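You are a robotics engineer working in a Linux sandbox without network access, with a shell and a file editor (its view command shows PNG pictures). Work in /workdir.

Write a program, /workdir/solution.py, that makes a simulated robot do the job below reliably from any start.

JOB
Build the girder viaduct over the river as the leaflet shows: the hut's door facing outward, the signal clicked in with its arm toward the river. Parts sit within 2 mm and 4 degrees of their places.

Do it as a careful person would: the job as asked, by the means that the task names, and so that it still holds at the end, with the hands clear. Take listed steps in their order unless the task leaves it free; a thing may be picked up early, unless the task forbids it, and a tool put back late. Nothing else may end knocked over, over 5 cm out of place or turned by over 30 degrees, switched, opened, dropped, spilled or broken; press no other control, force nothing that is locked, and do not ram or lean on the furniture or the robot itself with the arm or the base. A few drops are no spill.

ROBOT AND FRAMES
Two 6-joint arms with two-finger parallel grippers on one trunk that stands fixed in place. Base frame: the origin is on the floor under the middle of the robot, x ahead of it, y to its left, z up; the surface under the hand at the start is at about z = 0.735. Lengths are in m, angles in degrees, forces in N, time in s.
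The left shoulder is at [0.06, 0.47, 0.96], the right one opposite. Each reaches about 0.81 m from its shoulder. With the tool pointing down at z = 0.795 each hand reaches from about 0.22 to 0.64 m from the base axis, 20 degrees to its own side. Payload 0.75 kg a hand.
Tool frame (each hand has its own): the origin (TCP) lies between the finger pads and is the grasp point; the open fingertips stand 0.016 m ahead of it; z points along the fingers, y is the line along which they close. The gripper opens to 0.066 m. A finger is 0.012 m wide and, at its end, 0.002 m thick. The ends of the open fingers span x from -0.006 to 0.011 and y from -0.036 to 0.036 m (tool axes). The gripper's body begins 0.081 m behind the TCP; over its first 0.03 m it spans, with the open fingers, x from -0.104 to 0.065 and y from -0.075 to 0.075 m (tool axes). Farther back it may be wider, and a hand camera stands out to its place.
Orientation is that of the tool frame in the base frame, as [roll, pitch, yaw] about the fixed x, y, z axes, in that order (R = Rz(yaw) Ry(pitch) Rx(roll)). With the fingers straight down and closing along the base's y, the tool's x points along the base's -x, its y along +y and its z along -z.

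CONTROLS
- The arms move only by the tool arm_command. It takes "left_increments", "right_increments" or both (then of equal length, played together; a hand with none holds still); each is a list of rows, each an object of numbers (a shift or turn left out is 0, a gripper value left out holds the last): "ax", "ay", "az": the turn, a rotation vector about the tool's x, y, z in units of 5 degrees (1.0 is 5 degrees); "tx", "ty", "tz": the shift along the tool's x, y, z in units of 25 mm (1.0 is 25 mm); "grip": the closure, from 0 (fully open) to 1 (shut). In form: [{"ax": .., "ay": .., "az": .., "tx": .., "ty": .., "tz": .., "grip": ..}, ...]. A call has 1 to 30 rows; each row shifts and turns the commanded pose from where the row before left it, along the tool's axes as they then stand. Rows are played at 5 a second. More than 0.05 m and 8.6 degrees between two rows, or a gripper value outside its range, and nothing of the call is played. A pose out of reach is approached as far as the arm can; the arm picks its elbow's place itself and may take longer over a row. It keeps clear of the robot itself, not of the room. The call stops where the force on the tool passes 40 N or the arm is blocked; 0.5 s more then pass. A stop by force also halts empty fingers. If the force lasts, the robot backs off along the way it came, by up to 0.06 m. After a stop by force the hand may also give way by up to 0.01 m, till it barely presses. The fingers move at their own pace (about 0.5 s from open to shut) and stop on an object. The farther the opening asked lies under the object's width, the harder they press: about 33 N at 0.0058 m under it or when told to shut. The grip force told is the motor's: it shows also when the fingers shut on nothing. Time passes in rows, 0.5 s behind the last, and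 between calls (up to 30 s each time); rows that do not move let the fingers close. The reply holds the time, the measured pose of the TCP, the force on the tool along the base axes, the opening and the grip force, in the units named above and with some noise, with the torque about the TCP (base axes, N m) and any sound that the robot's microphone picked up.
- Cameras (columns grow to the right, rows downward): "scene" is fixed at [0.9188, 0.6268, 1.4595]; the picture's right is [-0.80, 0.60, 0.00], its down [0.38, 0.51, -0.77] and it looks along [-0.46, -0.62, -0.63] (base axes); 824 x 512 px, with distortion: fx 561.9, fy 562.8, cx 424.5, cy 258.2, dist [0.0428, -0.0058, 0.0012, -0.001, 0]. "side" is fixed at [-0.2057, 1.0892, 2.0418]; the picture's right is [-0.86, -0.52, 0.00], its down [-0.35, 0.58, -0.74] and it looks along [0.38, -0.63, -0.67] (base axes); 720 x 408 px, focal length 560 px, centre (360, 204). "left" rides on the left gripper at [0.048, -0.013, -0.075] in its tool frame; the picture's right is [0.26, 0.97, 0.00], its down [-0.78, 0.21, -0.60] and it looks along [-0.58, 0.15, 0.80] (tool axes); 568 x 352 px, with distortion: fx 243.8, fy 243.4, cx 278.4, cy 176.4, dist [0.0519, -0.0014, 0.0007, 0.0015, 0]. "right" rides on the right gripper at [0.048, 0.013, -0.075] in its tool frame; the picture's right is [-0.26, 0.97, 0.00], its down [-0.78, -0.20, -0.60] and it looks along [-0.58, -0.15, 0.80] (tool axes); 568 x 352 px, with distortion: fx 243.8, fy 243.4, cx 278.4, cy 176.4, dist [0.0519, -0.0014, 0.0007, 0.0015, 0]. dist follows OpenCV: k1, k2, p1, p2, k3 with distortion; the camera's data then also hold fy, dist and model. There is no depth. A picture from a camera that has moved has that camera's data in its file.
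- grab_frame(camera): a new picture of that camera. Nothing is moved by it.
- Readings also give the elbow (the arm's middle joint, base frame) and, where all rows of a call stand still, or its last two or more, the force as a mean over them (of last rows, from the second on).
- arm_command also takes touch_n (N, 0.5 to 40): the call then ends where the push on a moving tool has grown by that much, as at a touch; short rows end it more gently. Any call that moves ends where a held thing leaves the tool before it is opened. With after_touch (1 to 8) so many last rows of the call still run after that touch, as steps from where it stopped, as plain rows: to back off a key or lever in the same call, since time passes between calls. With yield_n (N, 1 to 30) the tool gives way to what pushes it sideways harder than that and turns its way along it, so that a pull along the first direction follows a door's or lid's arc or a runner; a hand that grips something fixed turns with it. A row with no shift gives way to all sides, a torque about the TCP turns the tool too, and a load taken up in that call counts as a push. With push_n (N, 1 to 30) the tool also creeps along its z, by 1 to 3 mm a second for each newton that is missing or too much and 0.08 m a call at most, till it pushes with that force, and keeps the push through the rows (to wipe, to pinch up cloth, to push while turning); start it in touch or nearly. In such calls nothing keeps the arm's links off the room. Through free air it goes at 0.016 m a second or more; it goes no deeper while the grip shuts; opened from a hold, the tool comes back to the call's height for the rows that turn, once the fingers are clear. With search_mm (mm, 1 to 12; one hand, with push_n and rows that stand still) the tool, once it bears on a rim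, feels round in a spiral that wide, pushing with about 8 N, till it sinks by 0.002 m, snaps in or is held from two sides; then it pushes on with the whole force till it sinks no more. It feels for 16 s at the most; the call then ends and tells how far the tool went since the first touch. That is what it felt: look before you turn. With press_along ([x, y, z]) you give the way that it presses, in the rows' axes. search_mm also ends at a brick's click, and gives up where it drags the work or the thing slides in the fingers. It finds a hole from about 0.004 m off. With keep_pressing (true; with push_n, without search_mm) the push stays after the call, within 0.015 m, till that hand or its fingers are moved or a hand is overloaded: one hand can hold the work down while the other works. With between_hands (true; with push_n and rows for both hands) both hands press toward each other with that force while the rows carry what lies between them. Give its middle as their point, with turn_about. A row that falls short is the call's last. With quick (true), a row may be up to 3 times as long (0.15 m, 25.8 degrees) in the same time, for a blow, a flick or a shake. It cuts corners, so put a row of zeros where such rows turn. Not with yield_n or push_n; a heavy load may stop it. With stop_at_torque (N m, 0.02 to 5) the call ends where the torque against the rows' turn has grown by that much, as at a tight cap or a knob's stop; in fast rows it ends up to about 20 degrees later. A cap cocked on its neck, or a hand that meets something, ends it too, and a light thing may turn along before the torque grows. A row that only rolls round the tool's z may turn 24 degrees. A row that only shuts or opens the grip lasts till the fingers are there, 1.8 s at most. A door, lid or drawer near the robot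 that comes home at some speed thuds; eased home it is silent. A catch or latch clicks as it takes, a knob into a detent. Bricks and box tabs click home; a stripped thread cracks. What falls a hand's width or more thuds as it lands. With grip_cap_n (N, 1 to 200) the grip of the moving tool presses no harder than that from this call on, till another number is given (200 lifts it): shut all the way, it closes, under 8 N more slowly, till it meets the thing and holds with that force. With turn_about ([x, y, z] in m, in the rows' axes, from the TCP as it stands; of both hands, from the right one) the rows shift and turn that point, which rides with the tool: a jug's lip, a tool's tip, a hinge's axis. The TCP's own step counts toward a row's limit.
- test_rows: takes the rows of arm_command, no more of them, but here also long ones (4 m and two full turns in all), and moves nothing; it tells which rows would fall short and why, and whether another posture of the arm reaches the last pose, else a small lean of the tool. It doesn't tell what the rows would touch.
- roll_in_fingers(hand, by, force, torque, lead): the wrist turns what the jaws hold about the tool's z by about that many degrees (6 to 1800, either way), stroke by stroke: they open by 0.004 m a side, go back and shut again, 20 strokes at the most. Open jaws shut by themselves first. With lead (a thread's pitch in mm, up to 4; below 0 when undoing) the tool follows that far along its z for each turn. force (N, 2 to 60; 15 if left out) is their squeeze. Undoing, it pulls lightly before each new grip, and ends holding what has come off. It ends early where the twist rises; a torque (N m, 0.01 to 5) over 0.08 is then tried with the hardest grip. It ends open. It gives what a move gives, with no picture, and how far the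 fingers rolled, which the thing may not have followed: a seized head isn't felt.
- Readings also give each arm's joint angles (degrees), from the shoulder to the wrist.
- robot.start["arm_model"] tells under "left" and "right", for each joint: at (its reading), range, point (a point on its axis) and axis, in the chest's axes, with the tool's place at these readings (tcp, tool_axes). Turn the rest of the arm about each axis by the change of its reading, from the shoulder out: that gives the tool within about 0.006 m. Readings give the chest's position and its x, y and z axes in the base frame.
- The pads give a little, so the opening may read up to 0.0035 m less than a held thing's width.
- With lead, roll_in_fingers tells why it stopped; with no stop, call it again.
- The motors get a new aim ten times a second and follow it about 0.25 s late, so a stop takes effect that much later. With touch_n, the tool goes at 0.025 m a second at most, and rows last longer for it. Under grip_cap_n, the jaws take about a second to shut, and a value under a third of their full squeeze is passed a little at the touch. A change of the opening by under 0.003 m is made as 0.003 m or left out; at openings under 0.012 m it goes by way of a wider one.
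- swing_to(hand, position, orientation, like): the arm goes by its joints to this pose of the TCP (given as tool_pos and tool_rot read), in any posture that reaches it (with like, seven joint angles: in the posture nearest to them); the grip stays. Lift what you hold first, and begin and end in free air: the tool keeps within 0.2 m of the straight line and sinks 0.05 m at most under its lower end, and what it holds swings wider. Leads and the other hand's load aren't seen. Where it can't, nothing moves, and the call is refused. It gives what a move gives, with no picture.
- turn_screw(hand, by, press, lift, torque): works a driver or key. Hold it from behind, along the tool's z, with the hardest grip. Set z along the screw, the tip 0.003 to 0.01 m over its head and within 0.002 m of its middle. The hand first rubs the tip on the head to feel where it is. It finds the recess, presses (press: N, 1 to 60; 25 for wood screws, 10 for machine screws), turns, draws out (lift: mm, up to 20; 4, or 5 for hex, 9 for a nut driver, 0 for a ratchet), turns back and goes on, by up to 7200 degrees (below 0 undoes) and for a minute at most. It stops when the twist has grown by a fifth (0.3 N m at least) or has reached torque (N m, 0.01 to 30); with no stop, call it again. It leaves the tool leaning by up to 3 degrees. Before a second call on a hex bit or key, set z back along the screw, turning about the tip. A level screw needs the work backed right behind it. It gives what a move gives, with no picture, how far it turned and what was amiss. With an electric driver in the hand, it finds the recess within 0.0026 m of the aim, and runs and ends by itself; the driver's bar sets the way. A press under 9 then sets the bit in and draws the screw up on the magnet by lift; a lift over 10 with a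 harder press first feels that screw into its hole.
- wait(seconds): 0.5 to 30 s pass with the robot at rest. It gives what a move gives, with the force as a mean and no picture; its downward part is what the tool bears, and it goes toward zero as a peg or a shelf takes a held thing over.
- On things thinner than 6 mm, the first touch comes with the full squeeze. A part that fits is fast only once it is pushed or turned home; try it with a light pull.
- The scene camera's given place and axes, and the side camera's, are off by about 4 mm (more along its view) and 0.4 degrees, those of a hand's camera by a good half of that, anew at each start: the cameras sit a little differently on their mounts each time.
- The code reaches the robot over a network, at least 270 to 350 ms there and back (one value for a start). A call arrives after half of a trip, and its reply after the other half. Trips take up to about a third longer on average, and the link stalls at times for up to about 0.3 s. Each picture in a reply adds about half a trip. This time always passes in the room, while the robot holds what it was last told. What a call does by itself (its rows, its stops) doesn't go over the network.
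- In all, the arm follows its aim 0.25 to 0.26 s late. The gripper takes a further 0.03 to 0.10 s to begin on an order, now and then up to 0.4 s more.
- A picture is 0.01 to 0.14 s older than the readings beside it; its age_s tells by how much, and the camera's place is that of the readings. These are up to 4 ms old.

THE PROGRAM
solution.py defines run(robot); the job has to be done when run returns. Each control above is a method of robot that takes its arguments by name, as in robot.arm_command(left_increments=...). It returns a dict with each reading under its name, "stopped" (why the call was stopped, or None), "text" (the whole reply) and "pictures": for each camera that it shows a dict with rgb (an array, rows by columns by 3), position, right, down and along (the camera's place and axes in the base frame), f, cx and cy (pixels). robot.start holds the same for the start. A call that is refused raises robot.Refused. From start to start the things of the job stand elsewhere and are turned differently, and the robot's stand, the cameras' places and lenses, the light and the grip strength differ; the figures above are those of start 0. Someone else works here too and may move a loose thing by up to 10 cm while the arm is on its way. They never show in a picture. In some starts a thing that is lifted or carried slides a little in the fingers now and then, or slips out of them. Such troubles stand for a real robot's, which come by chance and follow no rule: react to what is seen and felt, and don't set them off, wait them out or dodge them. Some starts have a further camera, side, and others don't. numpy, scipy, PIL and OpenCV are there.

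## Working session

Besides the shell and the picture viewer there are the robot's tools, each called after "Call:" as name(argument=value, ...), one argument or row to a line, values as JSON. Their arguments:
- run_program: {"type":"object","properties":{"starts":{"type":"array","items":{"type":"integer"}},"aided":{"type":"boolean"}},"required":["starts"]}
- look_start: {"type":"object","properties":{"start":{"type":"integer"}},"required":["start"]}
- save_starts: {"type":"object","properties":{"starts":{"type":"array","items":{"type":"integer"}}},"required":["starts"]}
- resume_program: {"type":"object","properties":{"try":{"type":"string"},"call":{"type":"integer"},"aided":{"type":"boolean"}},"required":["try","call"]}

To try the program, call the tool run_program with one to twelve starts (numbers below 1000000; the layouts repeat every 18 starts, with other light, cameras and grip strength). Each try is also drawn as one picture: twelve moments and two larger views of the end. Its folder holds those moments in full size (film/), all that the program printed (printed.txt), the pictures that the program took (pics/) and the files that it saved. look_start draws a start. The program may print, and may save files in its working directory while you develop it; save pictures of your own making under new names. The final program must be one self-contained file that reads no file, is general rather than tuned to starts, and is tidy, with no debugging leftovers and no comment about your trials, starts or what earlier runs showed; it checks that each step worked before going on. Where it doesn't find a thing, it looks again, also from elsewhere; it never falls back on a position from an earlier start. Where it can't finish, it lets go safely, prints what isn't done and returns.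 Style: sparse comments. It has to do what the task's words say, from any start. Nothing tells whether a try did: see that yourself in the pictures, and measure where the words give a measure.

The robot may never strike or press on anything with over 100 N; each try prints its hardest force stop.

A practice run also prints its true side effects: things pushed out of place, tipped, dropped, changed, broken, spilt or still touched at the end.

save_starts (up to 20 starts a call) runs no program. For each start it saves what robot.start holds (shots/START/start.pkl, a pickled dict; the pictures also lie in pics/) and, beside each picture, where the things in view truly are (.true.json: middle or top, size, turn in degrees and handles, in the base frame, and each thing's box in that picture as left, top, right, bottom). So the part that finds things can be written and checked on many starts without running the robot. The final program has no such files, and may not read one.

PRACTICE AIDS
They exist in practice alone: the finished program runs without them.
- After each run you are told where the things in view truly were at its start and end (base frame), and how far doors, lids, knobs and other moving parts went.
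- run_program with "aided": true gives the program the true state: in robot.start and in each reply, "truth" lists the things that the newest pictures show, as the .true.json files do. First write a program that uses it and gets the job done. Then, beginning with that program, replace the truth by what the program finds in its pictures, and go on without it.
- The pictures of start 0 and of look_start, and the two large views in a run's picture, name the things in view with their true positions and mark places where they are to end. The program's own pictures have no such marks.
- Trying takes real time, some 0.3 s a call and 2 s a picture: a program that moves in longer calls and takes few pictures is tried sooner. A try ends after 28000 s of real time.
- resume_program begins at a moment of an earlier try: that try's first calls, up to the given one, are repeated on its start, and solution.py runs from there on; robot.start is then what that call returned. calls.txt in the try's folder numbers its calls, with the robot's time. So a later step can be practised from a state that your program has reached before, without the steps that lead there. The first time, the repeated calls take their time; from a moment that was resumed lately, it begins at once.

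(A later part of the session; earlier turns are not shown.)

```bash
cd /workdir; cat src/k_plan.py; cat dev/lib.py dev/dry.py dev/det.py dev/hooks.py dev/build.py
```

```text
# ---------------------------------------------------------------- planning

PINCH = np.array([3.4, 0, 15.0])  # where the fingers bear on a part, in the tool's frame
RUN_UP = 36.0
GAPS = (7.0, 4.0)  # between an open finger and the part
GRASPS = {}


def backed(T, distance):
    return shifted(T, -distance * T[..., :3, 2])


def gripper_solids(hand, width):
    return np.concatenate([FINGERS[s].solids + (0, s * width / 2, 0) for s in SIDES] + [PALMS[hand].solids])


def grasps(kind):
    """Poses of the tool on a part that hold it and can be backed out of, with their widths and costs."""
    if kind not in GRASPS:
        centre, found = FILLING[kind].mean(0), []
        bulk = MODELS[kind].solids[np.ptp(MODELS[kind].solids, axis=1).min(1) > 1.4]
        for axis, width, points in HOLDS[kind]:
            angle, roll, k = np.array(list(itertools.product(range(0, 360, 10), (0, -4, 4, -8, 8), range(len(points))))).T
            R = np.roll(np.eye(3), axis - 1, 0) @ rot(1, angle * DEG) @ rot(0, roll * DEG)
            R, roll, pinch = np.r_[R, R @ rot(2, np.pi)], np.tile(roll, 2), np.array(points, float)[np.tile(k, 2)]
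            G = frame(R, pinch - R @ PINCH)
            for back, opening, depth in ((0, width, 1.3), (12, width + 8, -1), (24, width + 8, -1)):
                tips = np.concatenate([FINGER_STUDS[s][0][::2] + (0, s * opening / 2, 0) for s in SIDES])
                marks = PART_STUDS[kind][::1 + len(PART_STUDS[kind]) // 130]
                free = (depth_in(bulk, apply(backed(G, back), tips)).max(1) < depth) & (
                    depth_in(gripper_solids("left", opening), apply(inv(backed(G, back)), marks)).max(1) < depth)
                G, roll, pinch = G[free], roll[free], pinch[free]
            lever = np.linalg.norm((pinch - centre) * (1, 1, 0.3), axis=1)
            found.append((G, np.full(len(G), width), (lever / 22) ** 2 + np.abs(roll) / 1.5 + (width > 50), roll == 0))
        GRASPS[kind] = [np.concatenate(column) for column in zip(*found)]
    return GRASPS[kind]


def strain(arm, T):
    """The cost of taking these tool poses, by how near the joints come to their limits."""
    q = arm.solve(T)
    room = leeway(q) / DEG
    return np.where(room > 1, 3 * np.maximum(1 - room / 18, 0) ** 2 + (q[..., 3] / 1.5) ** 2, np.inf)


def access(arm, T, widths, terrain, rise):
    """The cost of reaching into these tool poses and of lifting from them, and the gap that the open fingers can have."""
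    cost = np.max([strain(arm, U) for U in (T, backed(T, RUN_UP), shifted(T, rise * UP))], 0)
    gap = np.full(len(T), GAPS[0])
    for width in np.unique(widths):
        k = np.nonzero(np.isfinite(cost) & (widths == width))[0]

        def free(k, spare, extra):
            points, levels = probe(arm.hand, width + 2 * spare)
            ok = np.ones(len(k), bool)
            for back, more in ((0, 0), (0.4 * RUN_UP, 0), (RUN_UP, 1)):
                ok[ok] = terrain.room(backed(T[k[ok]], back), points, levels + np.where(levels, extra, 0) + more) > 0
            return ok

        tight = k[~free(k, GAPS[0], 0)]
        gap[tight] = GAPS[1]
        cost[tight] += np.where(free(tight, GAPS[1], 0), 4, np.inf)
        k = np.setdiff1d(k, tight)
        for extra, price in ((1, 2), (2, 0.7)):
            ok = free(k, GAPS[0], extra)
            cost[k[~ok]] += price
            k = k[ok]
    return cost, gap


class Plan:
    """The cheapest way to take a part from where it is to a goal, passing it from hand to hand as often as needed."""

    def __init__(self, rig, body, goal, terrain, banned=()):
        self.rig, self.body, self.terrain = rig, body, terrain
        self.poses, self.widths, costs, self.square = grasps(body.kind)
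        if body.arm:
            self.poses, self.widths = np.r_[self.poses, [inv(body.local)]], np.r_[self.widths, body.arm.width + 1]
            costs, self.square = np.r_[costs, 0], np.r_[self.square, False]
        self.goals, self.air = goal @ TWINS[body.kind], None
        picks, self.gaps, ends = {}, {}, {}
        for arm in rig.arms.values():
            ends[arm] = np.array([access(arm, T @ self.poses, self.widths, terrain, 16)[0] + costs for T in self.goals])
            if body.arm:
                picks[arm] = np.r_[np.full(len(costs) - 1, np.inf), 0 if arm is body.arm else np.inf]
            else:
                picks[arm], self.gaps[arm] = access(arm, body.pose @ self.poses, self.widths, terrain, 16)
                picks[arm] += 0.3 * costs + 2.5 * sum(arm is a and np.abs(self.poses - G).max((1, 2)) < 0.4 for a, G in banned)
        self.cost, self.legs, self.goal = np.inf, [], None
        layer = {arm: (picks[arm], [[(arm, k, None)] for k in range(len(costs))]) for arm in picks}
        for passes in range(4):
            for arm, (so_far, legs) in layer.items():
                total = so_far + ends[arm]
                twin, k = np.unravel_index(total.argmin(), total.shape)
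                if total[twin, k] < self.cost:
                    self.cost, self.legs, self.goal = total[twin, k], legs[k], self.goals[twin]
            if self.cost < 9 * (passes + 1) + 3 or passes == 3 or not any(np.isfinite(e).any() for e in ends.values()):
                break
            layer = {rig.other(arm): self.passed(arm, *state, np.isfinite(ends[rig.other(arm)]).any(0), costs)
                     for arm, state in layer.items()}

    def meetings(self):
        """Poses of the part between the two shoulders at which it could change hands."""
        front = self.rig.world.board.pose[0, 3] - 150
        places = [(x, y, MAT + z) for x, y, z in ((front, 0, 100), (front, -90, 120), (front, 90, 120), (min(front, 380), 0, 170))]
        R = Rotation.random(900, random_state=1).as_matrix()
        air = frame(R, np.tile(places, (225, 1)) - R @ MODELS[self.body.kind].middle)
        return air[self.terrain.room(air, PART_STUDS[self.body.kind], np.array(4)) > 0]

    def aloft(self, arm, k):
        """For each meeting and each of these grasps, the cost of holding the part there."""
        T = self.air[:, None] @ self.poses[k]
        cost = np.maximum(strain(arm, T), strain(arm, backed(T, RUN_UP))) + 0.01 * (self.air[:, None, 2, 3] - MAT)
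        bulk = PALMS[arm.hand].solids.reshape(-1, 3)
        ok = np.isfinite(cost)
        cost[ok] += np.where(self.terrain.room(backed(T[ok], 15), bulk, np.array(4)) > 0, 0, np.inf)
        return np.float32(cost)

    def passed(self, giver, so_far, legs, wanted, costs):
        """The cost of each grasp of the other hand after one more pass, and the legs that lead to it."""
        taker = self.rig.other(giver)
        best, ways = np.full(len(so_far), np.inf), [None] * len(so_far)
        sources = []
        for k in np.argsort(so_far)[:min(600, np.isfinite(so_far).sum())]:
            apart = np.abs((self.poses[sources] - self.poses[k])[:, :3] * (1, 1, 1, 0.03)).max((1, 2), initial=0)
            if len(sources) < 36 and (apart > 0.3).all():
                sources.append(k)
        if not sources:
            return best, ways
        self.air = self.meetings() if self.air is None else self.air
        takes = np.nonzero(self.square | wanted & (costs < 8))[0]
        taking, giving = self.aloft(taker, takes), self.aloft(giver, np.array(sources))
        for k, give in zip(sources, giving.T):
            both = taking + give[:, None]
            total = so_far[k] + 9 + both.min(0) + 0.3 * costs[takes]
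            n = np.nonzero((total < best[takes]) & (self.poses[takes, :3, 2] @ self.poses[k, :3, 2] < 0.2))[0]
            apart = self.apart(giver, k, takes[n])
            total[n] += np.where(apart > 5, 0.3 * np.maximum(14 - apart, 0), np.inf)
            for i in n[total[n] < best[takes[n]]]:
                best[takes[i]], ways[takes[i]] = total[i], legs[k] + [(taker, takes[i], self.air[both[:, i].argmin()])]
        return best, ways

    def apart(self, giver, k, takes):
        """The least distance between the grippers when a part goes from one of these grasps to the others."""
        least = np.full(len(takes), 99.0)
        for width in np.unique(self.widths[takes]):
            for giving, taking in ((0, 2 * GAPS[0]), (2 * GAPS[0], 0)):
                n = np.nonzero((self.widths[takes] == width) & (least > 5))[0]
                points = apply(inv(self.poses[k]) @ self.poses[takes[n]], probe(self.rig.other(giver).hand, width + taking)[0][::4])
                solids = gripper_solids(giver.hand, self.widths[k] + giving)
                near = ((points > solids.min((0, 1)) - 15) & (points < solids.max((0, 1)) + 15)).all(2)
                distance = np.full(near.shape, 99.0)
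                distance[near] = -depth_in(solids, points[near])
                least[n] = np.minimum(least[n], distance.min(1))
        return least
import sys,pickle,os,time,glob,json
D='/workdir/'
for f in sorted(glob.glob(D+'src/*.py')): exec(compile(open(f).read(),f,'exec'))
np.set_printoptions(suppress=True,precision=2,linewidth=190)
sys.path.insert(0,D+'dev')
from mont import mont
def draw(v,E,box=None,s=1):
    x0,y0,x1,y1=box or (0,0,*v.size); im=cv2.resize(v.rgb[y0:y1,x0:x1],None,fx=s,fy=s,interpolation=cv2.INTER_CUBIC); im=(255*(im.clip(0,255)/255)**.75).astype(np.uint8)
    for e in E:
        w=e.match(np.zeros(len(e)),.8)[0] if hasattr(e,'credit') else np.ones(len(e))
        for q,c in zip(e.pixel,w): cv2.circle(im,tuple(((q-(x0,y0)+.5)*s*4-2).astype(int)),3 if s<1.6 else 5,(255,0,255) if c>.4 else (0,255,255),-1,cv2.LINE_AA,2)
    return im
def overlay(w,v,cam,box=None,s=1):
    return draw(v,[e.measure(2.5) for _,e,_ in w.sight(v,cam,w.bodies())],box,s)
def deg(d): return np.r_[d[:3],d[3:]/DEG]
NAMES={'long track deck':'long deck','short track deck':'short deck','brick hut':'hut','semaphore signal':'signal'}
def truth(s):
    th={}
    for f in glob.glob(D+f'shots/{s%18}/pics/000_*.true.json'):
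        for t in json.load(open(f))['things']: th[(t['name'],tuple(t['centre']))]=t
    return [dict(t,kind=NAMES.get(t['name'],t['name']),p=np.array(t['centre'])*1000) for k,t in sorted(th.items())]
RIV={0:(605,-50),1:(505,0),7:(505,0),2:(555,50),17:(555,50),3:(505,50),4:(505,50),5:(505,50),13:(505,50),6:(505,100),8:(455,-50),9:(555,0),10:(555,0),11:(605,150),12:(555,100),14:(555,150),15:(505,-50),16:(505,-50)}
LOG=print
def start_of(s): return pickle.load(open(D+f'shots/{s}/start.pkl','rb'))
def REC(*a): pass
def DUMP(*a): pass
class Unpk(pickle.Unpickler):
    def persistent_load(self,p):
        if p[0]=='none': return None
        if p[0]=='class': return globals()[p[1]]
        k=p[1]
        return MODELS[k] if isinstance(k,str) else {'F':FINGERS,'P':PALMS,'U':[UPPER_ARM],'L':[FOREARM]}[k[0]][k[1]]
def load(f):
    return Unpk(open(f,'rb')).load()
def thaw(views):
    for v in views: v.rgb=v.rgb.astype(np.float32); v.grain=np.median(np.linalg.norm((v.rgb[::4, 2::2] - v.rgb[::4, :-2:2]) @ CHANNELS.T, axis=2))
    return views
def survey_of(d):
    w,V=load(d+'/survey.pkl'); thaw(V)
    st,tape=pickle.load(open(d+'/tape.pkl','rb')); P=[r['pictures'][k['camera']] for n,k,r in tape if n=='grab_frame']
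    for v,p in zip(V,P):
        old=v.pose
        if v.camera in HANDS:
            a=w.arms[v.camera]; q=inverse(shifted(given_pose(p)@inv(a.mount),-a.shoulder)); v.pose=a.pose(q)@a.camera.local
            v.arms=[(m,v.pose@inv(old)@T) for m,T in v.arms]
    return w,V
FITS=[]
exec(open('/workdir/dev/lib.py').read())
class Rb: pass
def setup(s):
    r=Rb(); r.start=start_of(s); rig=Rig(r); w=rig.world
    R=frame(rot(2,-np.pi/2),(*RIV[s],744)); w.river.local=R; w.board.local=R
    stamp(rig.clutter,Model([(box((440,640),(-160,40),(-9,55)),'finger',False)]),R)
    for t in truth(s):
        b=next((b for b in w.parts if b.kind==t['kind'] and b.local is None),None)
        if not b: continue
        yaw=(t['yaw']+(180 if b.kind=='abutment' else 0))*DEG
        if t['tilt']>30:
            up=(1,0,0); Rr=[T for T,a in RESTS[b.kind] if abs(T[2,0])>.9][0][:3,:3]
            # long axis (part z) horizontal, pointing away from the mat
            Rr=rot(2,yaw if b.kind!='hut' else yaw)@Rr
            y=Rr[:,1]; Rr=rot(2,yaw+np.pi/2-np.arctan2(y[1],y[0]))@Rr
        else: Rr=rot(2,yaw)
        b.local=frame(Rr,t['p']-Rr@(b.model.middle-(0,0,5 if b.kind=='signal' else 0)))
    return rig
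def describe(p):
    out=[]
    for arm,k,air in p.legs:
        G=p.poses[k]; c=apply(G,PINCH[None])[0]
        out.append('%s w%.0f c%s'%(arm.hand[0].upper(),p.widths[k],np.round(c).astype(int).tolist())+('' if p.square[k] else ' roll'))
    if p.legs:
        T=p.goal@G; out.append('tilt %.0f cam%+.0f lee %.0f'%(np.arccos(-T[2,2])/DEG,48*T[2,0],leeway(arm.solve(T))/DEG))
    return ' > '.join(out)
if __name__=='__main__':
  for s in map(int,sys.argv[1:]):
    rig=setup(s); w=rig.world; t0=time.time(); row=[]
    for kind,place in LEAFLET:
        goal=w.river.pose@place; t=time.time()
        C=[b for b in w.parts if b.kind==kind and b.place is None and b.local is not None]
        if not C: print(s,'no',kind); continue
        C.sort(key=lambda b:-(inv(w.river.pose)@b.pose)[0,3]*np.sign(place[0,3]))
        for b in C:
            p=Plan(rig,b,goal,rig.terrain([b]))
            if np.isfinite(p.cost): break
        row.append('%d:%.0f'%(len(p.legs),p.cost))
        if os.environ.get('V') or not np.isfinite(p.cost): print(s,kind,place[:2,3],'from',(inv(w.river.pose)@b.pose)[:3,3].round(),'%.1f'%p.cost,describe(p),'%.1fs'%(time.time()-t),flush=True)
        b.local,b.place=goal,place
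    print(s,' '.join(row),'%.0fs'%(time.time()-t0),flush=True)
exec(open('/workdir/dev/lib.py').read())
def errs(kind,T,w,s):
    best=None
    for t in truth(s):
        if t['kind']!=kind: continue
        m=MODELS[kind]; c=apply(inv(w.river.pose),apply(T,m.middle[None]))[0]; p=apply(inv(frame(rot(2,-np.pi/2),(*RIV[s%18],744))),t['p'][None])[0]
        d=np.linalg.norm(c-p); tilt=np.arccos(np.clip(T[2,2],-1,1))/DEG
        yaw=(np.arctan2(T[1,0],T[0,0])/DEG-t['yaw']+(180 if kind=='abutment' else 0)+90*(3-len(TWINS[kind])))%(360/len(TWINS[kind]))-90*(3-len(TWINS[kind]))
        if best is None or d<best[0]: best=(d,tilt-t['tilt'],yaw if t['tilt']<30 else 0,t['tilt'])
    return best
if __name__=='__main__':
  for d in sys.argv[1:]:
    s=int(d.split('start')[-1].strip('/')); w,V=survey_of(d); t=time.time(); FITS.clear()
    c=apply(w.river.pose,np.array([[-510,-240,0],[510,200,0]]))
    for sure in (.7,.62):
        if all(b.local is not None for b in w.parts): break
        ter=Terrain(np.full(CELLS,TABLE,np.float32),w.still_life())
        find_parts(w,V,ter,c.min(0)[:2],c.max(0)[:2],sure); fits,chosen=FITS
        print(d,sure,round(time.time()-t,1),len(fits),'missing',[b.kind for b in w.parts if b.local is None])
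        for b,f in chosen.items():
            e=errs(f.kind,f.pose,w,s)
            riv=sorted([g for g in fits if g is not f and g.overlaps(f) and (g.kind!=f.kind or min(np.linalg.norm(offset(f.pose@S,g.pose)*(1,1,1,40,40,40)) for S in TWINS[f.kind])>6)],key=lambda g:-g.merit)
            bad=e is None or e[0]>3.3 or abs(e[1])>3 or abs(e[2])>3
            if bad or riv and riv[0].merit>.9*f.merit or b.local is None or sure<.7 or os.environ.get('V'):
                print('  ','BAD' if bad else '   ','put' if b.local is not None else '   ',f.kind,'merit %.1f sup %.2f col %.2f'%(f.merit,f.support,f.colour),np.round(e or 0,1),'| rival',*([riv[0].kind,'%.1f %.2f'%(riv[0].merit,riv[0].support)] if riv else []))

import pickle, time, traceback, io, copy
np.set_printoptions(suppress=True, precision=2, linewidth=200)
FITS = []
TAPE, RECS, T0 = [], [], [time.time(), 0.0]
def deg(d): return np.r_[d[:3], d[3:] / DEG]
def LOG(*a):
    with open("log.txt", "a") as f:
        print("%4d %5.0f %4.0f" % (len(TAPE), T0[1], time.time() - T0[0]), *[round(float(x), 2) if isinstance(x, (float, np.floating)) else x for x in a], file=f)
def REC(*a): RECS.append(copy.deepcopy(a))
class Pk(pickle.Pickler):
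    def persistent_id(self, o):
        if isinstance(o, Model):
            for k, m in list(MODELS.items()) + [(("F", s), m) for s, m in FINGERS.items()] + [(("P", s), m) for s, m in PALMS.items()] + [(("U", 0), UPPER_ARM), (("L", 0), FOREARM)]:
                if m is o: return ("model", k)
        if isinstance(o, type) and globals().get(o.__name__) is o and o.__module__ == Model.__module__: return ("class", o.__name__)
        if isinstance(o, Proxy): return ("none", 0)
    def reducer_override(self, o):
        if isinstance(o, View):
            d = dict(o.__dict__, distances=None, maps={}); d["rgb"] = o.rgb.astype(np.float16)
            return (object.__new__, (View,), d)
        return NotImplemented
def DUMP(name, o):
    with open(name + ".pkl", "wb") as f: Pk(f).dump(o)
class Proxy:
    def __init__(s, robot): s._r = robot; s.start = robot.start; s.Refused = robot.Refused
    def __getattr__(s, name):
        f = getattr(s._r, name)
        def call(**k):
            r = f(**k); TAPE.append((name, k, r)); T0[1] = r.get("clock", T0[1]); return r
        return call
def wrapped(inner):
    def run(robot):
        T0[0] = time.time(); TAPE.clear(); RECS.clear()
        try: inner(Proxy(robot))
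        except Exception:
            LOG(traceback.format_exc()); print(traceback.format_exc()[-1500:])
        finally:
            LOG("end"); pickle.dump((robot.start, TAPE), open("tape.pkl", "wb")); pickle.dump(RECS, open("recs.pkl", "wb"))
    return run
import glob,sys,re
final='final' in sys.argv
src=''.join(open(f).read() for f in sorted(glob.glob('/workdir/src/*.py')))
if final:
    src=''.join(l for l in src.splitlines(True) if not l.rstrip().endswith('#dev'))
else:
    src+=open('/workdir/dev/hooks.py').read()
    for a in sys.argv[1:]: src+='\n'+open(a).read()
    src+='\nrun=wrapped(run)\n'
open('/workdir/solution.py','w').write(src); compile(src,'solution.py','exec'); print(len(src.splitlines()),'lines')
```

View /workdir/start0/pics/000_scene.png

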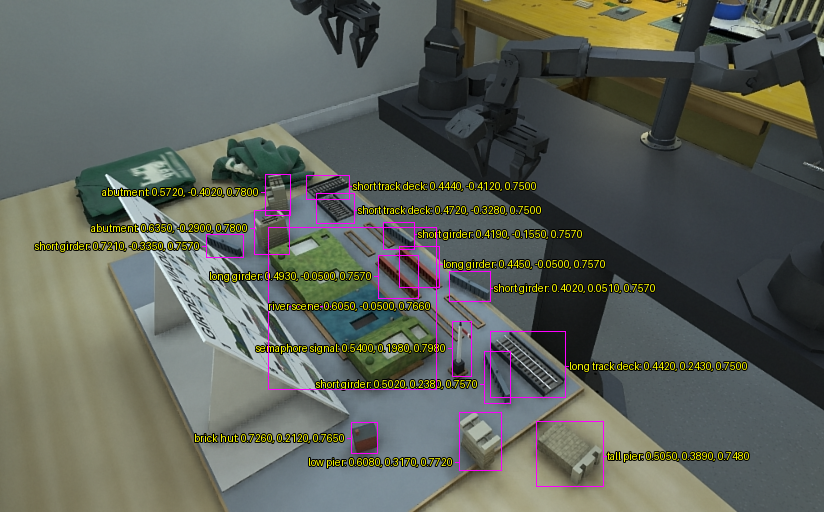

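```bash
cd /workdir; for d in runs/010_*; do echo $d $(stat -c '%y' $d/tape.pkl | cut -c12-19) $(head -1 $d/log.txt | cut -c1-20) "|" $(tail -1 $d/log.txt); done; (V=1 OMP_NUM_THREADS=1 python dev/dry.py 0 1 2 3 4 5 6 7 8 > /tmp/dryA.txt 2>&1 &) ; V=1 OMP_NUM_THREADS=1 timeout 560 python dev/dry.py 9 10 11 12 13 14 15 16 17 > /tmp/dryB.txt 2>&1; sleep 5; grep -E '^[0-9]+ [0-9]:|inf|no ' /tmp/dryA.txt /tmp/dryB.txt
```

```text
runs/010_start0 16:20:17 3 9 10 left | 44 164 83 end
runs/010_start1 16:20:06 3 12 11 left | 40 136 71 end
runs/010_start11 16:20:10 3 14 18 left | 43 162 85 end
runs/010_start3 16:19:57 4 17 20 left | 38 129 73 end
runs/010_start6 16:19:52 3 13 16 left | 38 120 68 end
runs/010_start7 16:20:01 3 11 14 left | 39 138 76 end
/tmp/dryA.txt:0 short girder [106.8 -14. ] from [285. 116.   0.] inf  0.2s
/tmp/dryA.txt:0 2:21 2:12 2:18 1:0 1:12 1:7 1:12 1:7 1:2 0:inf 2:18 2:16 1:1 3:29 2:12 31s
/tmp/dryA.txt:1 1:0 2:12 2:16 1:0 1:1 1:2 1:0 1:1 1:2 1:1 1:1 2:14 1:0 3:28 1:5 13s
/tmp/dryA.txt:2 1:0 1:3 2:17 1:3 1:2 1:2 1:1 1:2 1:2 1:3 1:1 2:13 1:1 1:1 1:5 8s
/tmp/dryA.txt:3 1:0 1:2 2:15 1:0 1:0 1:5 1:1 1:1 1:0 1:1 1:0 4:38 1:0 1:0 1:2 12s
/tmp/dryA.txt:4 1:0 1:1 2:16 1:0 1:0 1:2 1:0 1:1 1:1 1:3 1:0 2:14 1:0 1:0 1:2 9s
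/tmp/dryA.txt:5 1:0 1:2 2:16 1:0 1:0 1:1 1:0 1:1 1:0 1:2 1:1 2:16 1:0 1:0 1:2 9s
/tmp/dryA.txt:6 1:0 1:3 2:14 1:0 1:0 1:1 1:1 1:1 1:1 1:2 1:0 2:14 1:1 1:1 1:1 9s
/tmp/dryA.txt:7 1:0 1:5 2:16 3:24 1:1 1:1 1:0 1:1 1:0 1:1 1:2 2:14 1:0 1:1 1:5 14s
/tmp/dryA.txt:8 1:0 1:12 2:13 1:0 1:0 1:1 1:3 1:1 1:0 1:1 1:2 1:2 1:0 1:0 1:6 7s
/tmp/dryB.txt:9 1:1 2:12 2:16 1:8 1:7 1:6 1:2 1:1 1:0 1:2 1:3 2:14 1:1 1:0 2:12 23s
/tmp/dryB.txt:10 1:0 2:12 2:16 1:0 1:5 1:5 1:1 1:1 1:1 1:3 1:3 2:14 1:0 1:1 2:12 12s
/tmp/dryB.txt:11 1:0 1:1 2:21 3:29 1:3 1:2 1:0 1:1 2:26 1:6 1:1 1:6 4:44 3:30 1:3 20s
/tmp/dryB.txt:12 1:0 1:1 2:16 1:1 1:0 1:1 1:0 1:1 1:8 1:4 1:4 2:15 1:4 1:1 1:2 9s
/tmp/dryB.txt:13 1:0 1:2 2:16 1:0 1:0 1:1 1:0 1:1 1:0 1:1 1:0 2:13 1:0 1:1 1:2 10s
/tmp/dryB.txt:14 1:0 1:1 2:16 1:3 1:0 1:11 1:0 1:1 1:5 1:2 1:0 2:18 1:5 1:0 1:1 9s
/tmp/dryB.txt:15 1:8 2:12 2:14 1:0 1:1 1:12 1:1 1:2 1:0 1:5 1:3 1:2 1:0 1:2 2:12 11s
/tmp/dryB.txt:16 1:1 2:14 2:13 1:0 1:0 1:1 1:2 1:1 1:0 1:1 1:12 1:4 1:0 1:0 2:12 10s
/tmp/dryB.txt:17 1:0 1:8 2:18 1:0 1:2 1:6 1:0 1:1 1:2 1:2 1:1 2:13 1:1 3:29 1:5 12s
```

```bash
cd /workdir; grep -hE '^(0|1|3|7|8|11) [a-z]' /tmp/dryA.txt /tmp/dryB.txt | cut -c1-220
```

```text
0 tall pier [-62.   0.] from [-475. -103.    2.] 21.4 L w44 c[0, 0, 18] > R w28 c[0, 0, 65] roll > tilt 50 cam+37 lee 1 3.5s
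0 low pier [62.  0.] from [-367.    3.    0.] 12.4 L w28 c[0, 0, 49] > R w20 c[0, -11, 18] > tilt 50 cam-37 lee 17 2.0s
0 abutment [-158.    0.] from [240.  30.   0.] 18.2 R w52 c[-6, 0, 56] > L w38 c[0, -15, 30] > tilt 80 cam-47 lee 11 4.3s
0 abutment [158.   0.] from [352. -33.   0.] 0.2 R w26 c[-6, 0, 56] > tilt 10 cam+8 lee 17 0.3s
0 long girder [ 0. 14.] from [  -0. -160.    0.] 11.5 R w8 c[36, 0, 11] roll > tilt 40 cam-31 lee 1 1.9s
0 long girder [  0. -14.] from [  -0. -112.    0.] 7.2 R w8 c[12, 0, 11] > tilt 40 cam-31 lee 2 0.2s
0 short girder [-106.8   14. ] from [-288. -103.    0.] 12.1 L w8 c[0, 0, 11] roll > tilt 41 cam-31 lee 1 4.1s
0 short girder [-106.8  -14. ] from [-101. -203.    0.] 6.7 L w8 c[-11, 0, 11] > tilt 40 cam-31 lee 4 0.2s
0 short girder [106.8  14. ] from [ 105. -186.    0.] 2.4 R w8 c[0, 0, 11] > tilt 30 cam-24 lee 3 0.4s
0 short girder [106.8 -14. ] from [285. 116.   0.] inf  0.2s
0 long deck [0. 0.] from [-293. -163.    0.] 17.8 L w44 c[0, 0, 6] > R w44 c[24, 0, 6] > tilt 50 cam-37 lee 3 3.4s
0 short deck [-106.8    0. ] from [ 278. -133.    0.] 16.0 R w44 c[0, 0, 5] > L w44 c[-22, 0, 6] > tilt 60 cam-42 lee 4 3.1s
0 short deck [106.8   0. ] from [ 362. -161.    0.] 1.3 R w44 c[0, 0, 6] > tilt 30 cam+24 lee 11 0.2s
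0 hut [-158.  -47.] from [-262.  121.   -0.] 28.6 L w20 c[-7, 0, 21] > R w20 c[7, 0, 10] > L w30 c[0, 0, 21] > tilt 40 cam-31 lee 22 4.2s
0 signal [158. -47.] from [-240.  -65.    0.] 12.0 L w14 c[0, 0, 13] > R w4 c[0, 0, 82] > tilt 40 cam+31 lee 28 3.3s
1 tall pier [-62.   0.] from [-295.   69.    0.] 0.4 L w44 c[0, 0, 18] > tilt 20 cam-16 lee 13 0.2s
1 low pier [62.  0.] from [-446. -120.    2.] 11.5 L w44 c[0, 0, 18] > R w28 c[0, 0, 49] > tilt 30 cam-24 lee 22 1.7s
1 abutment [-158.    0.] from [240.  30.   0.] 15.6 R w26 c[-6, 13, 56] > L w26 c[-6, -13, 56] > tilt 70 cam-45 lee 22 2.6s
1 abutment [158.   0.] from [392. -99.  -2.] 0.2 R w26 c[-6, 0, 56] > tilt 0 cam-0 lee 23 0.3s
1 long girder [ 0. 14.] from [  -0. -160.    0.] 1.3 R w8 c[12, 0, 11] > tilt 30 cam-24 lee 11 0.4s
1 long girder [  0. -14.] from [  -0. -112.    0.] 2.0 R w8 c[0, 0, 11] > tilt 20 cam+16 lee 10 0.4s
1 short girder [-106.8   14. ] from [-140. -160.    0.] 0.0 L w8 c[0, 0, 11] > tilt 10 cam+8 lee 18 0.3s
1 short girder [-106.8  -14. ] from [-140. -112.    0.] 1.4 L w8 c[0, 0, 11] > tilt 10 cam+8 lee 24 0.2s
1 short girder [106.8  14. ] from [254. 124.   0.] 1.9 R w8 c[11, 0, 11] > tilt 20 cam-16 lee 20 0.2s
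1 short girder [106.8 -14. ] from [ 134. -196.    0.] 0.7 R w8 c[0, 0, 11] > tilt 0 cam-0 lee 18 0.3s
1 long deck [0. 0.] from [-280. -150.    0.] 0.8 L w44 c[0, 0, 6] > tilt 30 cam+24 lee 14 0.2s
1 short deck [-106.8    0. ] from [245. -46.   0.] 13.6 R w44 c[-22, 0, 6] > L w44 c[0, 0, 6] > tilt 60 cam-42 lee 26 2.8s
1 short deck [106.8   0. ] from [ 366. -166.    0.] 0.0 R w44 c[0, 0, 5] > tilt 10 cam+8 lee 22 0.3s
1 hut [-158.  -47.] from [-223.  -17.   -0.] 27.8 L w30 c[0, 0, 21] > R w20 c[0, 0, 10] > L w30 c[0, 0, 21] > tilt 40 cam+31 lee 17 3.2s
1 signal [158. -47.] from [-240.  -65.    0.] 5.5 L w4 c[0, 0, 82] > tilt 70 cam-45 lee 2 0.2s
3 tall pier [-62.   0.] from [-228. -176.    0.] 0.2 L w28 c[0, 0, 65] > tilt 10 cam-8 lee 21 0.2s
3 low pier [62.  0.] from [-228.   65.    0.] 1.9 L w28 c[0, 0, 49] > tilt 40 cam-31 lee 10 0.1s
3 abutment [-158.    0.] from [308. 124.   0.] 15.0 R w26 c[-6, 13, 56] roll > L w26 c[-6, -13, 56] > tilt 50 cam+37 lee 17 2.4s
3 abutment [158.   0.] from [349.  28.   0.] 0.2 R w26 c[-6, 0, 56] > tilt 0 cam+0 lee 17 0.2s
3 long girder [ 0. 14.] from [  -0. -160.    0.] 0.3 L w8 c[0, 0, 11] > tilt 20 cam+16 lee 14 0.3s
3 long girder [  0. -14.] from [-124.   91.    0.] 5.0 L w8 c[24, 0, 11] > tilt 20 cam+16 lee 23 0.2s
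3 short girder [-106.8   14. ] from [-265. -142.    0.] 0.7 L w8 c[0, 0, 11] > tilt 0 cam-0 lee 19 0.2s
3 short girder [-106.8  -14. ] from [-137. -197.    0.] 0.7 L w8 c[0, 0, 11] > tilt 0 cam-0 lee 25 0.3s
3 short girder [106.8  14. ] from [ 140. -160.    0.] 0.2 R w8 c[0, 0, 11] > tilt 20 cam+16 lee 15 0.3s
3 short girder [106.8 -14. ] from [ 140. -112.    0.] 1.5 R w8 c[0, 0, 11] > tilt 10 cam+8 lee 16 0.3s
3 long deck [0. 0.] from [-416.  -67.   -4.] 0.0 L w44 c[0, 0, 6] > tilt 20 cam+16 lee 18 0.3s
3 short deck [-106.8    0. ] from [ 261. -115.    0.] 37.9 R w44 c[-22, 0, 6] > L w44 c[11, 0, 6] > R w44 c[-11, 0, 6] > L w44 c[11, 0, 5] > tilt 50 cam+37 lee 31 6.2s
3 short deck [106.8   0. ] from [ 371. -144.    0.] 0.0 R w44 c[0, 0, 5] > tilt 20 cam+16 lee 19 0.2s
3 hut [-158.  -47.] from [ -59. -201.   -0.] 0.1 L w30 c[0, 0, 21] > tilt 20 cam+16 lee 19 0.1s
3 signal [158. -47.] from [-240.  -65.    0.] 2.4 L w4 c[0, 0, 82] > tilt 40 cam+31 lee 7 0.2s
7 tall pier [-62.   0.] from [-372.   86.    0.] 0.2 L w28 c[0, 0, 65] > tilt 20 cam-16 lee 19 0.1s
7 low pier [62.  0.] from [-374.   -6.    0.] 5.2 L w52 c[0, 0, 50] > tilt 40 cam+31 lee 3 0.1s
7 abutment [-158.    0.] from [240.  30.   0.] 15.6 R w26 c[-6, 13, 56] > L w26 c[-6, -13, 56] > tilt 70 cam-45 lee 22 2.6s
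7 abutment [158.   0.] from [475. 115.  10.] 23.6 R w52 c[0, 0, 16] > L w26 c[-6, -13, 56] > R w26 c[-6, 13, 56] > tilt 20 cam-16 lee 31 5.1s
7 long girder [ 0. 14.] from [ -90. -200.    0.] 1.0 R w8 c[12, 0, 11] > tilt 30 cam-24 lee 11 0.4s
7 long girder [  0. -14.] from [  -0. -160.    0.] 1.3 R w8 c[0, 0, 11] > tilt 20 cam+16 lee 10 0.4s
7 short girder [-106.8   14. ] from [-140. -160.    0.] 0.0 L w8 c[0, 0, 11] > tilt 10 cam+8 lee 18 0.3s
7 short girder [-106.8  -14. ] from [-140. -112.    0.] 1.4 L w8 c[0, 0, 11] > tilt 10 cam+8 lee 24 0.2s
7 short girder [106.8  14. ] from [225. -75.   0.] 0.0 R w8 c[0, 0, 11] > tilt 10 cam-8 lee 17 0.2s
7 short girder [106.8 -14. ] from [ 127. -197.    0.] 0.7 R w8 c[0, 0, 11] > tilt 0 cam+0 lee 18 0.3s
7 long deck [0. 0.] from [-311. -173.    0.] 2.1 L w44 c[0, 0, 6] > tilt 30 cam-24 lee 13 0.3s
7 short deck [-106.8    0. ] from [ 345. -178.    0.] 13.6 R w44 c[22, 0, 6] > L w44 c[0, 0, 6] > tilt 50 cam+37 lee 28 2.8s
7 short deck [106.8   0. ] from [355. -69.   0.] 0.0 R w44 c[0, 0, 6] > tilt 10 cam+8 lee 22 0.2s
7 hut [-158.  -47.] from [-353.  -67.   -0.] 0.8 L w30 c[0, 0, 21] > tilt 20 cam+16 lee 24 0.1s
7 signal [158. -47.] from [-240.  -65.    0.] 5.5 L w4 c[0, 0, 82] > tilt 70 cam-45 lee 2 0.2s
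8 tall pier [-62.   0.] from [-346.   20.    0.] 0.3 L w28 c[0, 0, 65] > tilt 20 cam+16 lee 17 0.2s
8 low pier [62.  0.] from [-344.  121.    0.] 11.9 L w52 c[0, 0, 50] roll > tilt 31 cam+24 lee 2 0.1s
8 abutment [-158.    0.] from [250. 130.   0.] 12.9 R w38 c[0, 15, 30] > L w26 c[-6, -13, 56] > tilt 60 cam-42 lee 34 2.7s
8 abutment [158.   0.] from [357. -89.   0.] 0.2 R w26 c[-6, 0, 56] > tilt 0 cam+0 lee 24 0.3s
8 long girder [ 0. 14.] from [  -0. -160.    0.] 0.0 R w8 c[0, 0, 11] > tilt 10 cam+8 lee 19 0.5s
8 long girder [  0. -14.] from [  -0. -112.    0.] 0.7 R w8 c[0, 0, 11] > tilt 0 cam-0 lee 17 0.5s
8 short girder [-106.8   14. ] from [-248. -107.    0.] 2.6 L w8 c[0, 0, 11] > tilt 40 cam-31 lee 28 0.3s
8 short girder [-106.8  -14. ] from [-140. -160.    0.] 0.7 L w8 c[0, 0, 11] > tilt 0 cam+0 lee 19 0.4s
8 short girder [106.8  14. ] from [ 140. -160.    0.] 0.0 R w8 c[0, 0, 11] > tilt 0 cam-0 lee 29 0.4s
8 short girder [106.8 -14. ] from [ 140. -112.    0.] 1.4 R w8 c[0, 0, 11] > tilt 10 cam+8 lee 28 0.3s
8 long deck [0. 0.] from [-344. -189.    0.] 2.2 L w44 c[0, 0, 5] > tilt 30 cam+24 lee 15 0.3s
8 short deck [-106.8    0. ] from [ 247. -133.    0.] 1.6 R w44 c[0, 0, 6] > tilt 30 cam-24 lee 12 0.3s
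8 short deck [106.8   0. ] from [362.  85.   0.] 0.0 R w44 c[0, 0, 6] > tilt 0 cam-0 lee 33 0.3s
8 hut [-158.  -47.] from [-358.  -70.   -0.] 0.1 L w30 c[0, 0, 21] > tilt 20 cam-16 lee 28 0.1s
8 signal [158. -47.] from [-240.  -65.    0.] 5.8 R w4 c[0, 0, 82] > tilt 60 cam-42 lee 33 0.2s
11 tall pier [-62.   0.] from [-311.  -70.    0.] 0.3 L w28 c[0, 0, 65] > tilt 10 cam+8 lee 16 0.2s
11 low pier [62.  0.] from [-378.   71.    0.] 0.8 L w28 c[0, 0, 49] > tilt 40 cam-31 lee 14 0.1s
11 abutment [-158.    0.] from [243.  29.   0.] 20.6 R w26 c[-6, 0, 56] > L w52 c[-6, 0, 44] > tilt 80 cam-47 lee 2 2.2s
11 abutment [158.   0.] from [316. 112.   0.] 28.5 R w52 c[-6, 0, 56] > L w38 c[0, -15, 30] > R w26 c[-6, 13, 56] > tilt 50 cam-37 lee 5 3.5s
11 long girder [ 0. 14.] from [   0. -160.    0.] 2.5 L w8 c[-12, 0, 11] > tilt 30 cam-24 lee 5 0.4s
11 long girder [  0. -14.] from [   0. -112.    0.] 2.1 L w8 c[0, 0, 11] > tilt 20 cam+16 lee 10 0.3s
11 short girder [-106.8   14. ] from [-361. -195.    0.] 0.3 L w8 c[0, 0, 11] > tilt 20 cam+16 lee 13 0.3s
11 short girder [-106.8  -14. ] from [-140. -160.    0.] 0.7 L w8 c[0, 0, 11] > tilt 10 cam+8 lee 19 0.3s
11 short girder [106.8  14. ] from [198. -97.   0.] 26.4 R w8 c[-33, 0, 11] > L w20 c[22, 0, 10] roll > tilt 82 cam+0 lee 4 3.9s
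11 short girder [106.8 -14. ] from [ 103. -195.    0.] 6.0 L w8 c[-22, 0, 11] > tilt 40 cam-31 lee 3 0.2s
11 long deck [0. 0.] from [-280. -150.    0.] 0.9 L w44 c[0, 0, 6] > tilt 40 cam-31 lee 12 0.2s
11 short deck [-106.8    0. ] from [ 275. -155.    0.] 6.4 L w44 c[-33, 0, 6] > tilt 40 cam-31 lee 19 0.2s
11 short deck [106.8   0. ] from [362. -76.   0.] 43.7 R w44 c[0, 0, 6] > L w44 c[22, 0, 6] > R w44 c[-11, 0, 6] > L w44 c[22, 0, 6] roll > tilt 40 cam-31 lee 4 4.2s
11 hut [-158.  -47.] from [-444.  -91.    6.] 29.9 L w20 c[0, 0, 21] > R w20 c[7, 0, 10] > L w30 c[0, 0, 21] > tilt 20 cam-16 lee 20 3.7s
11 signal [158. -47.] from [-240.  -65.    0.] 3.3 L w4 c[0, 0, 82] > tilt 50 cam-37 lee 6 0.1s
```

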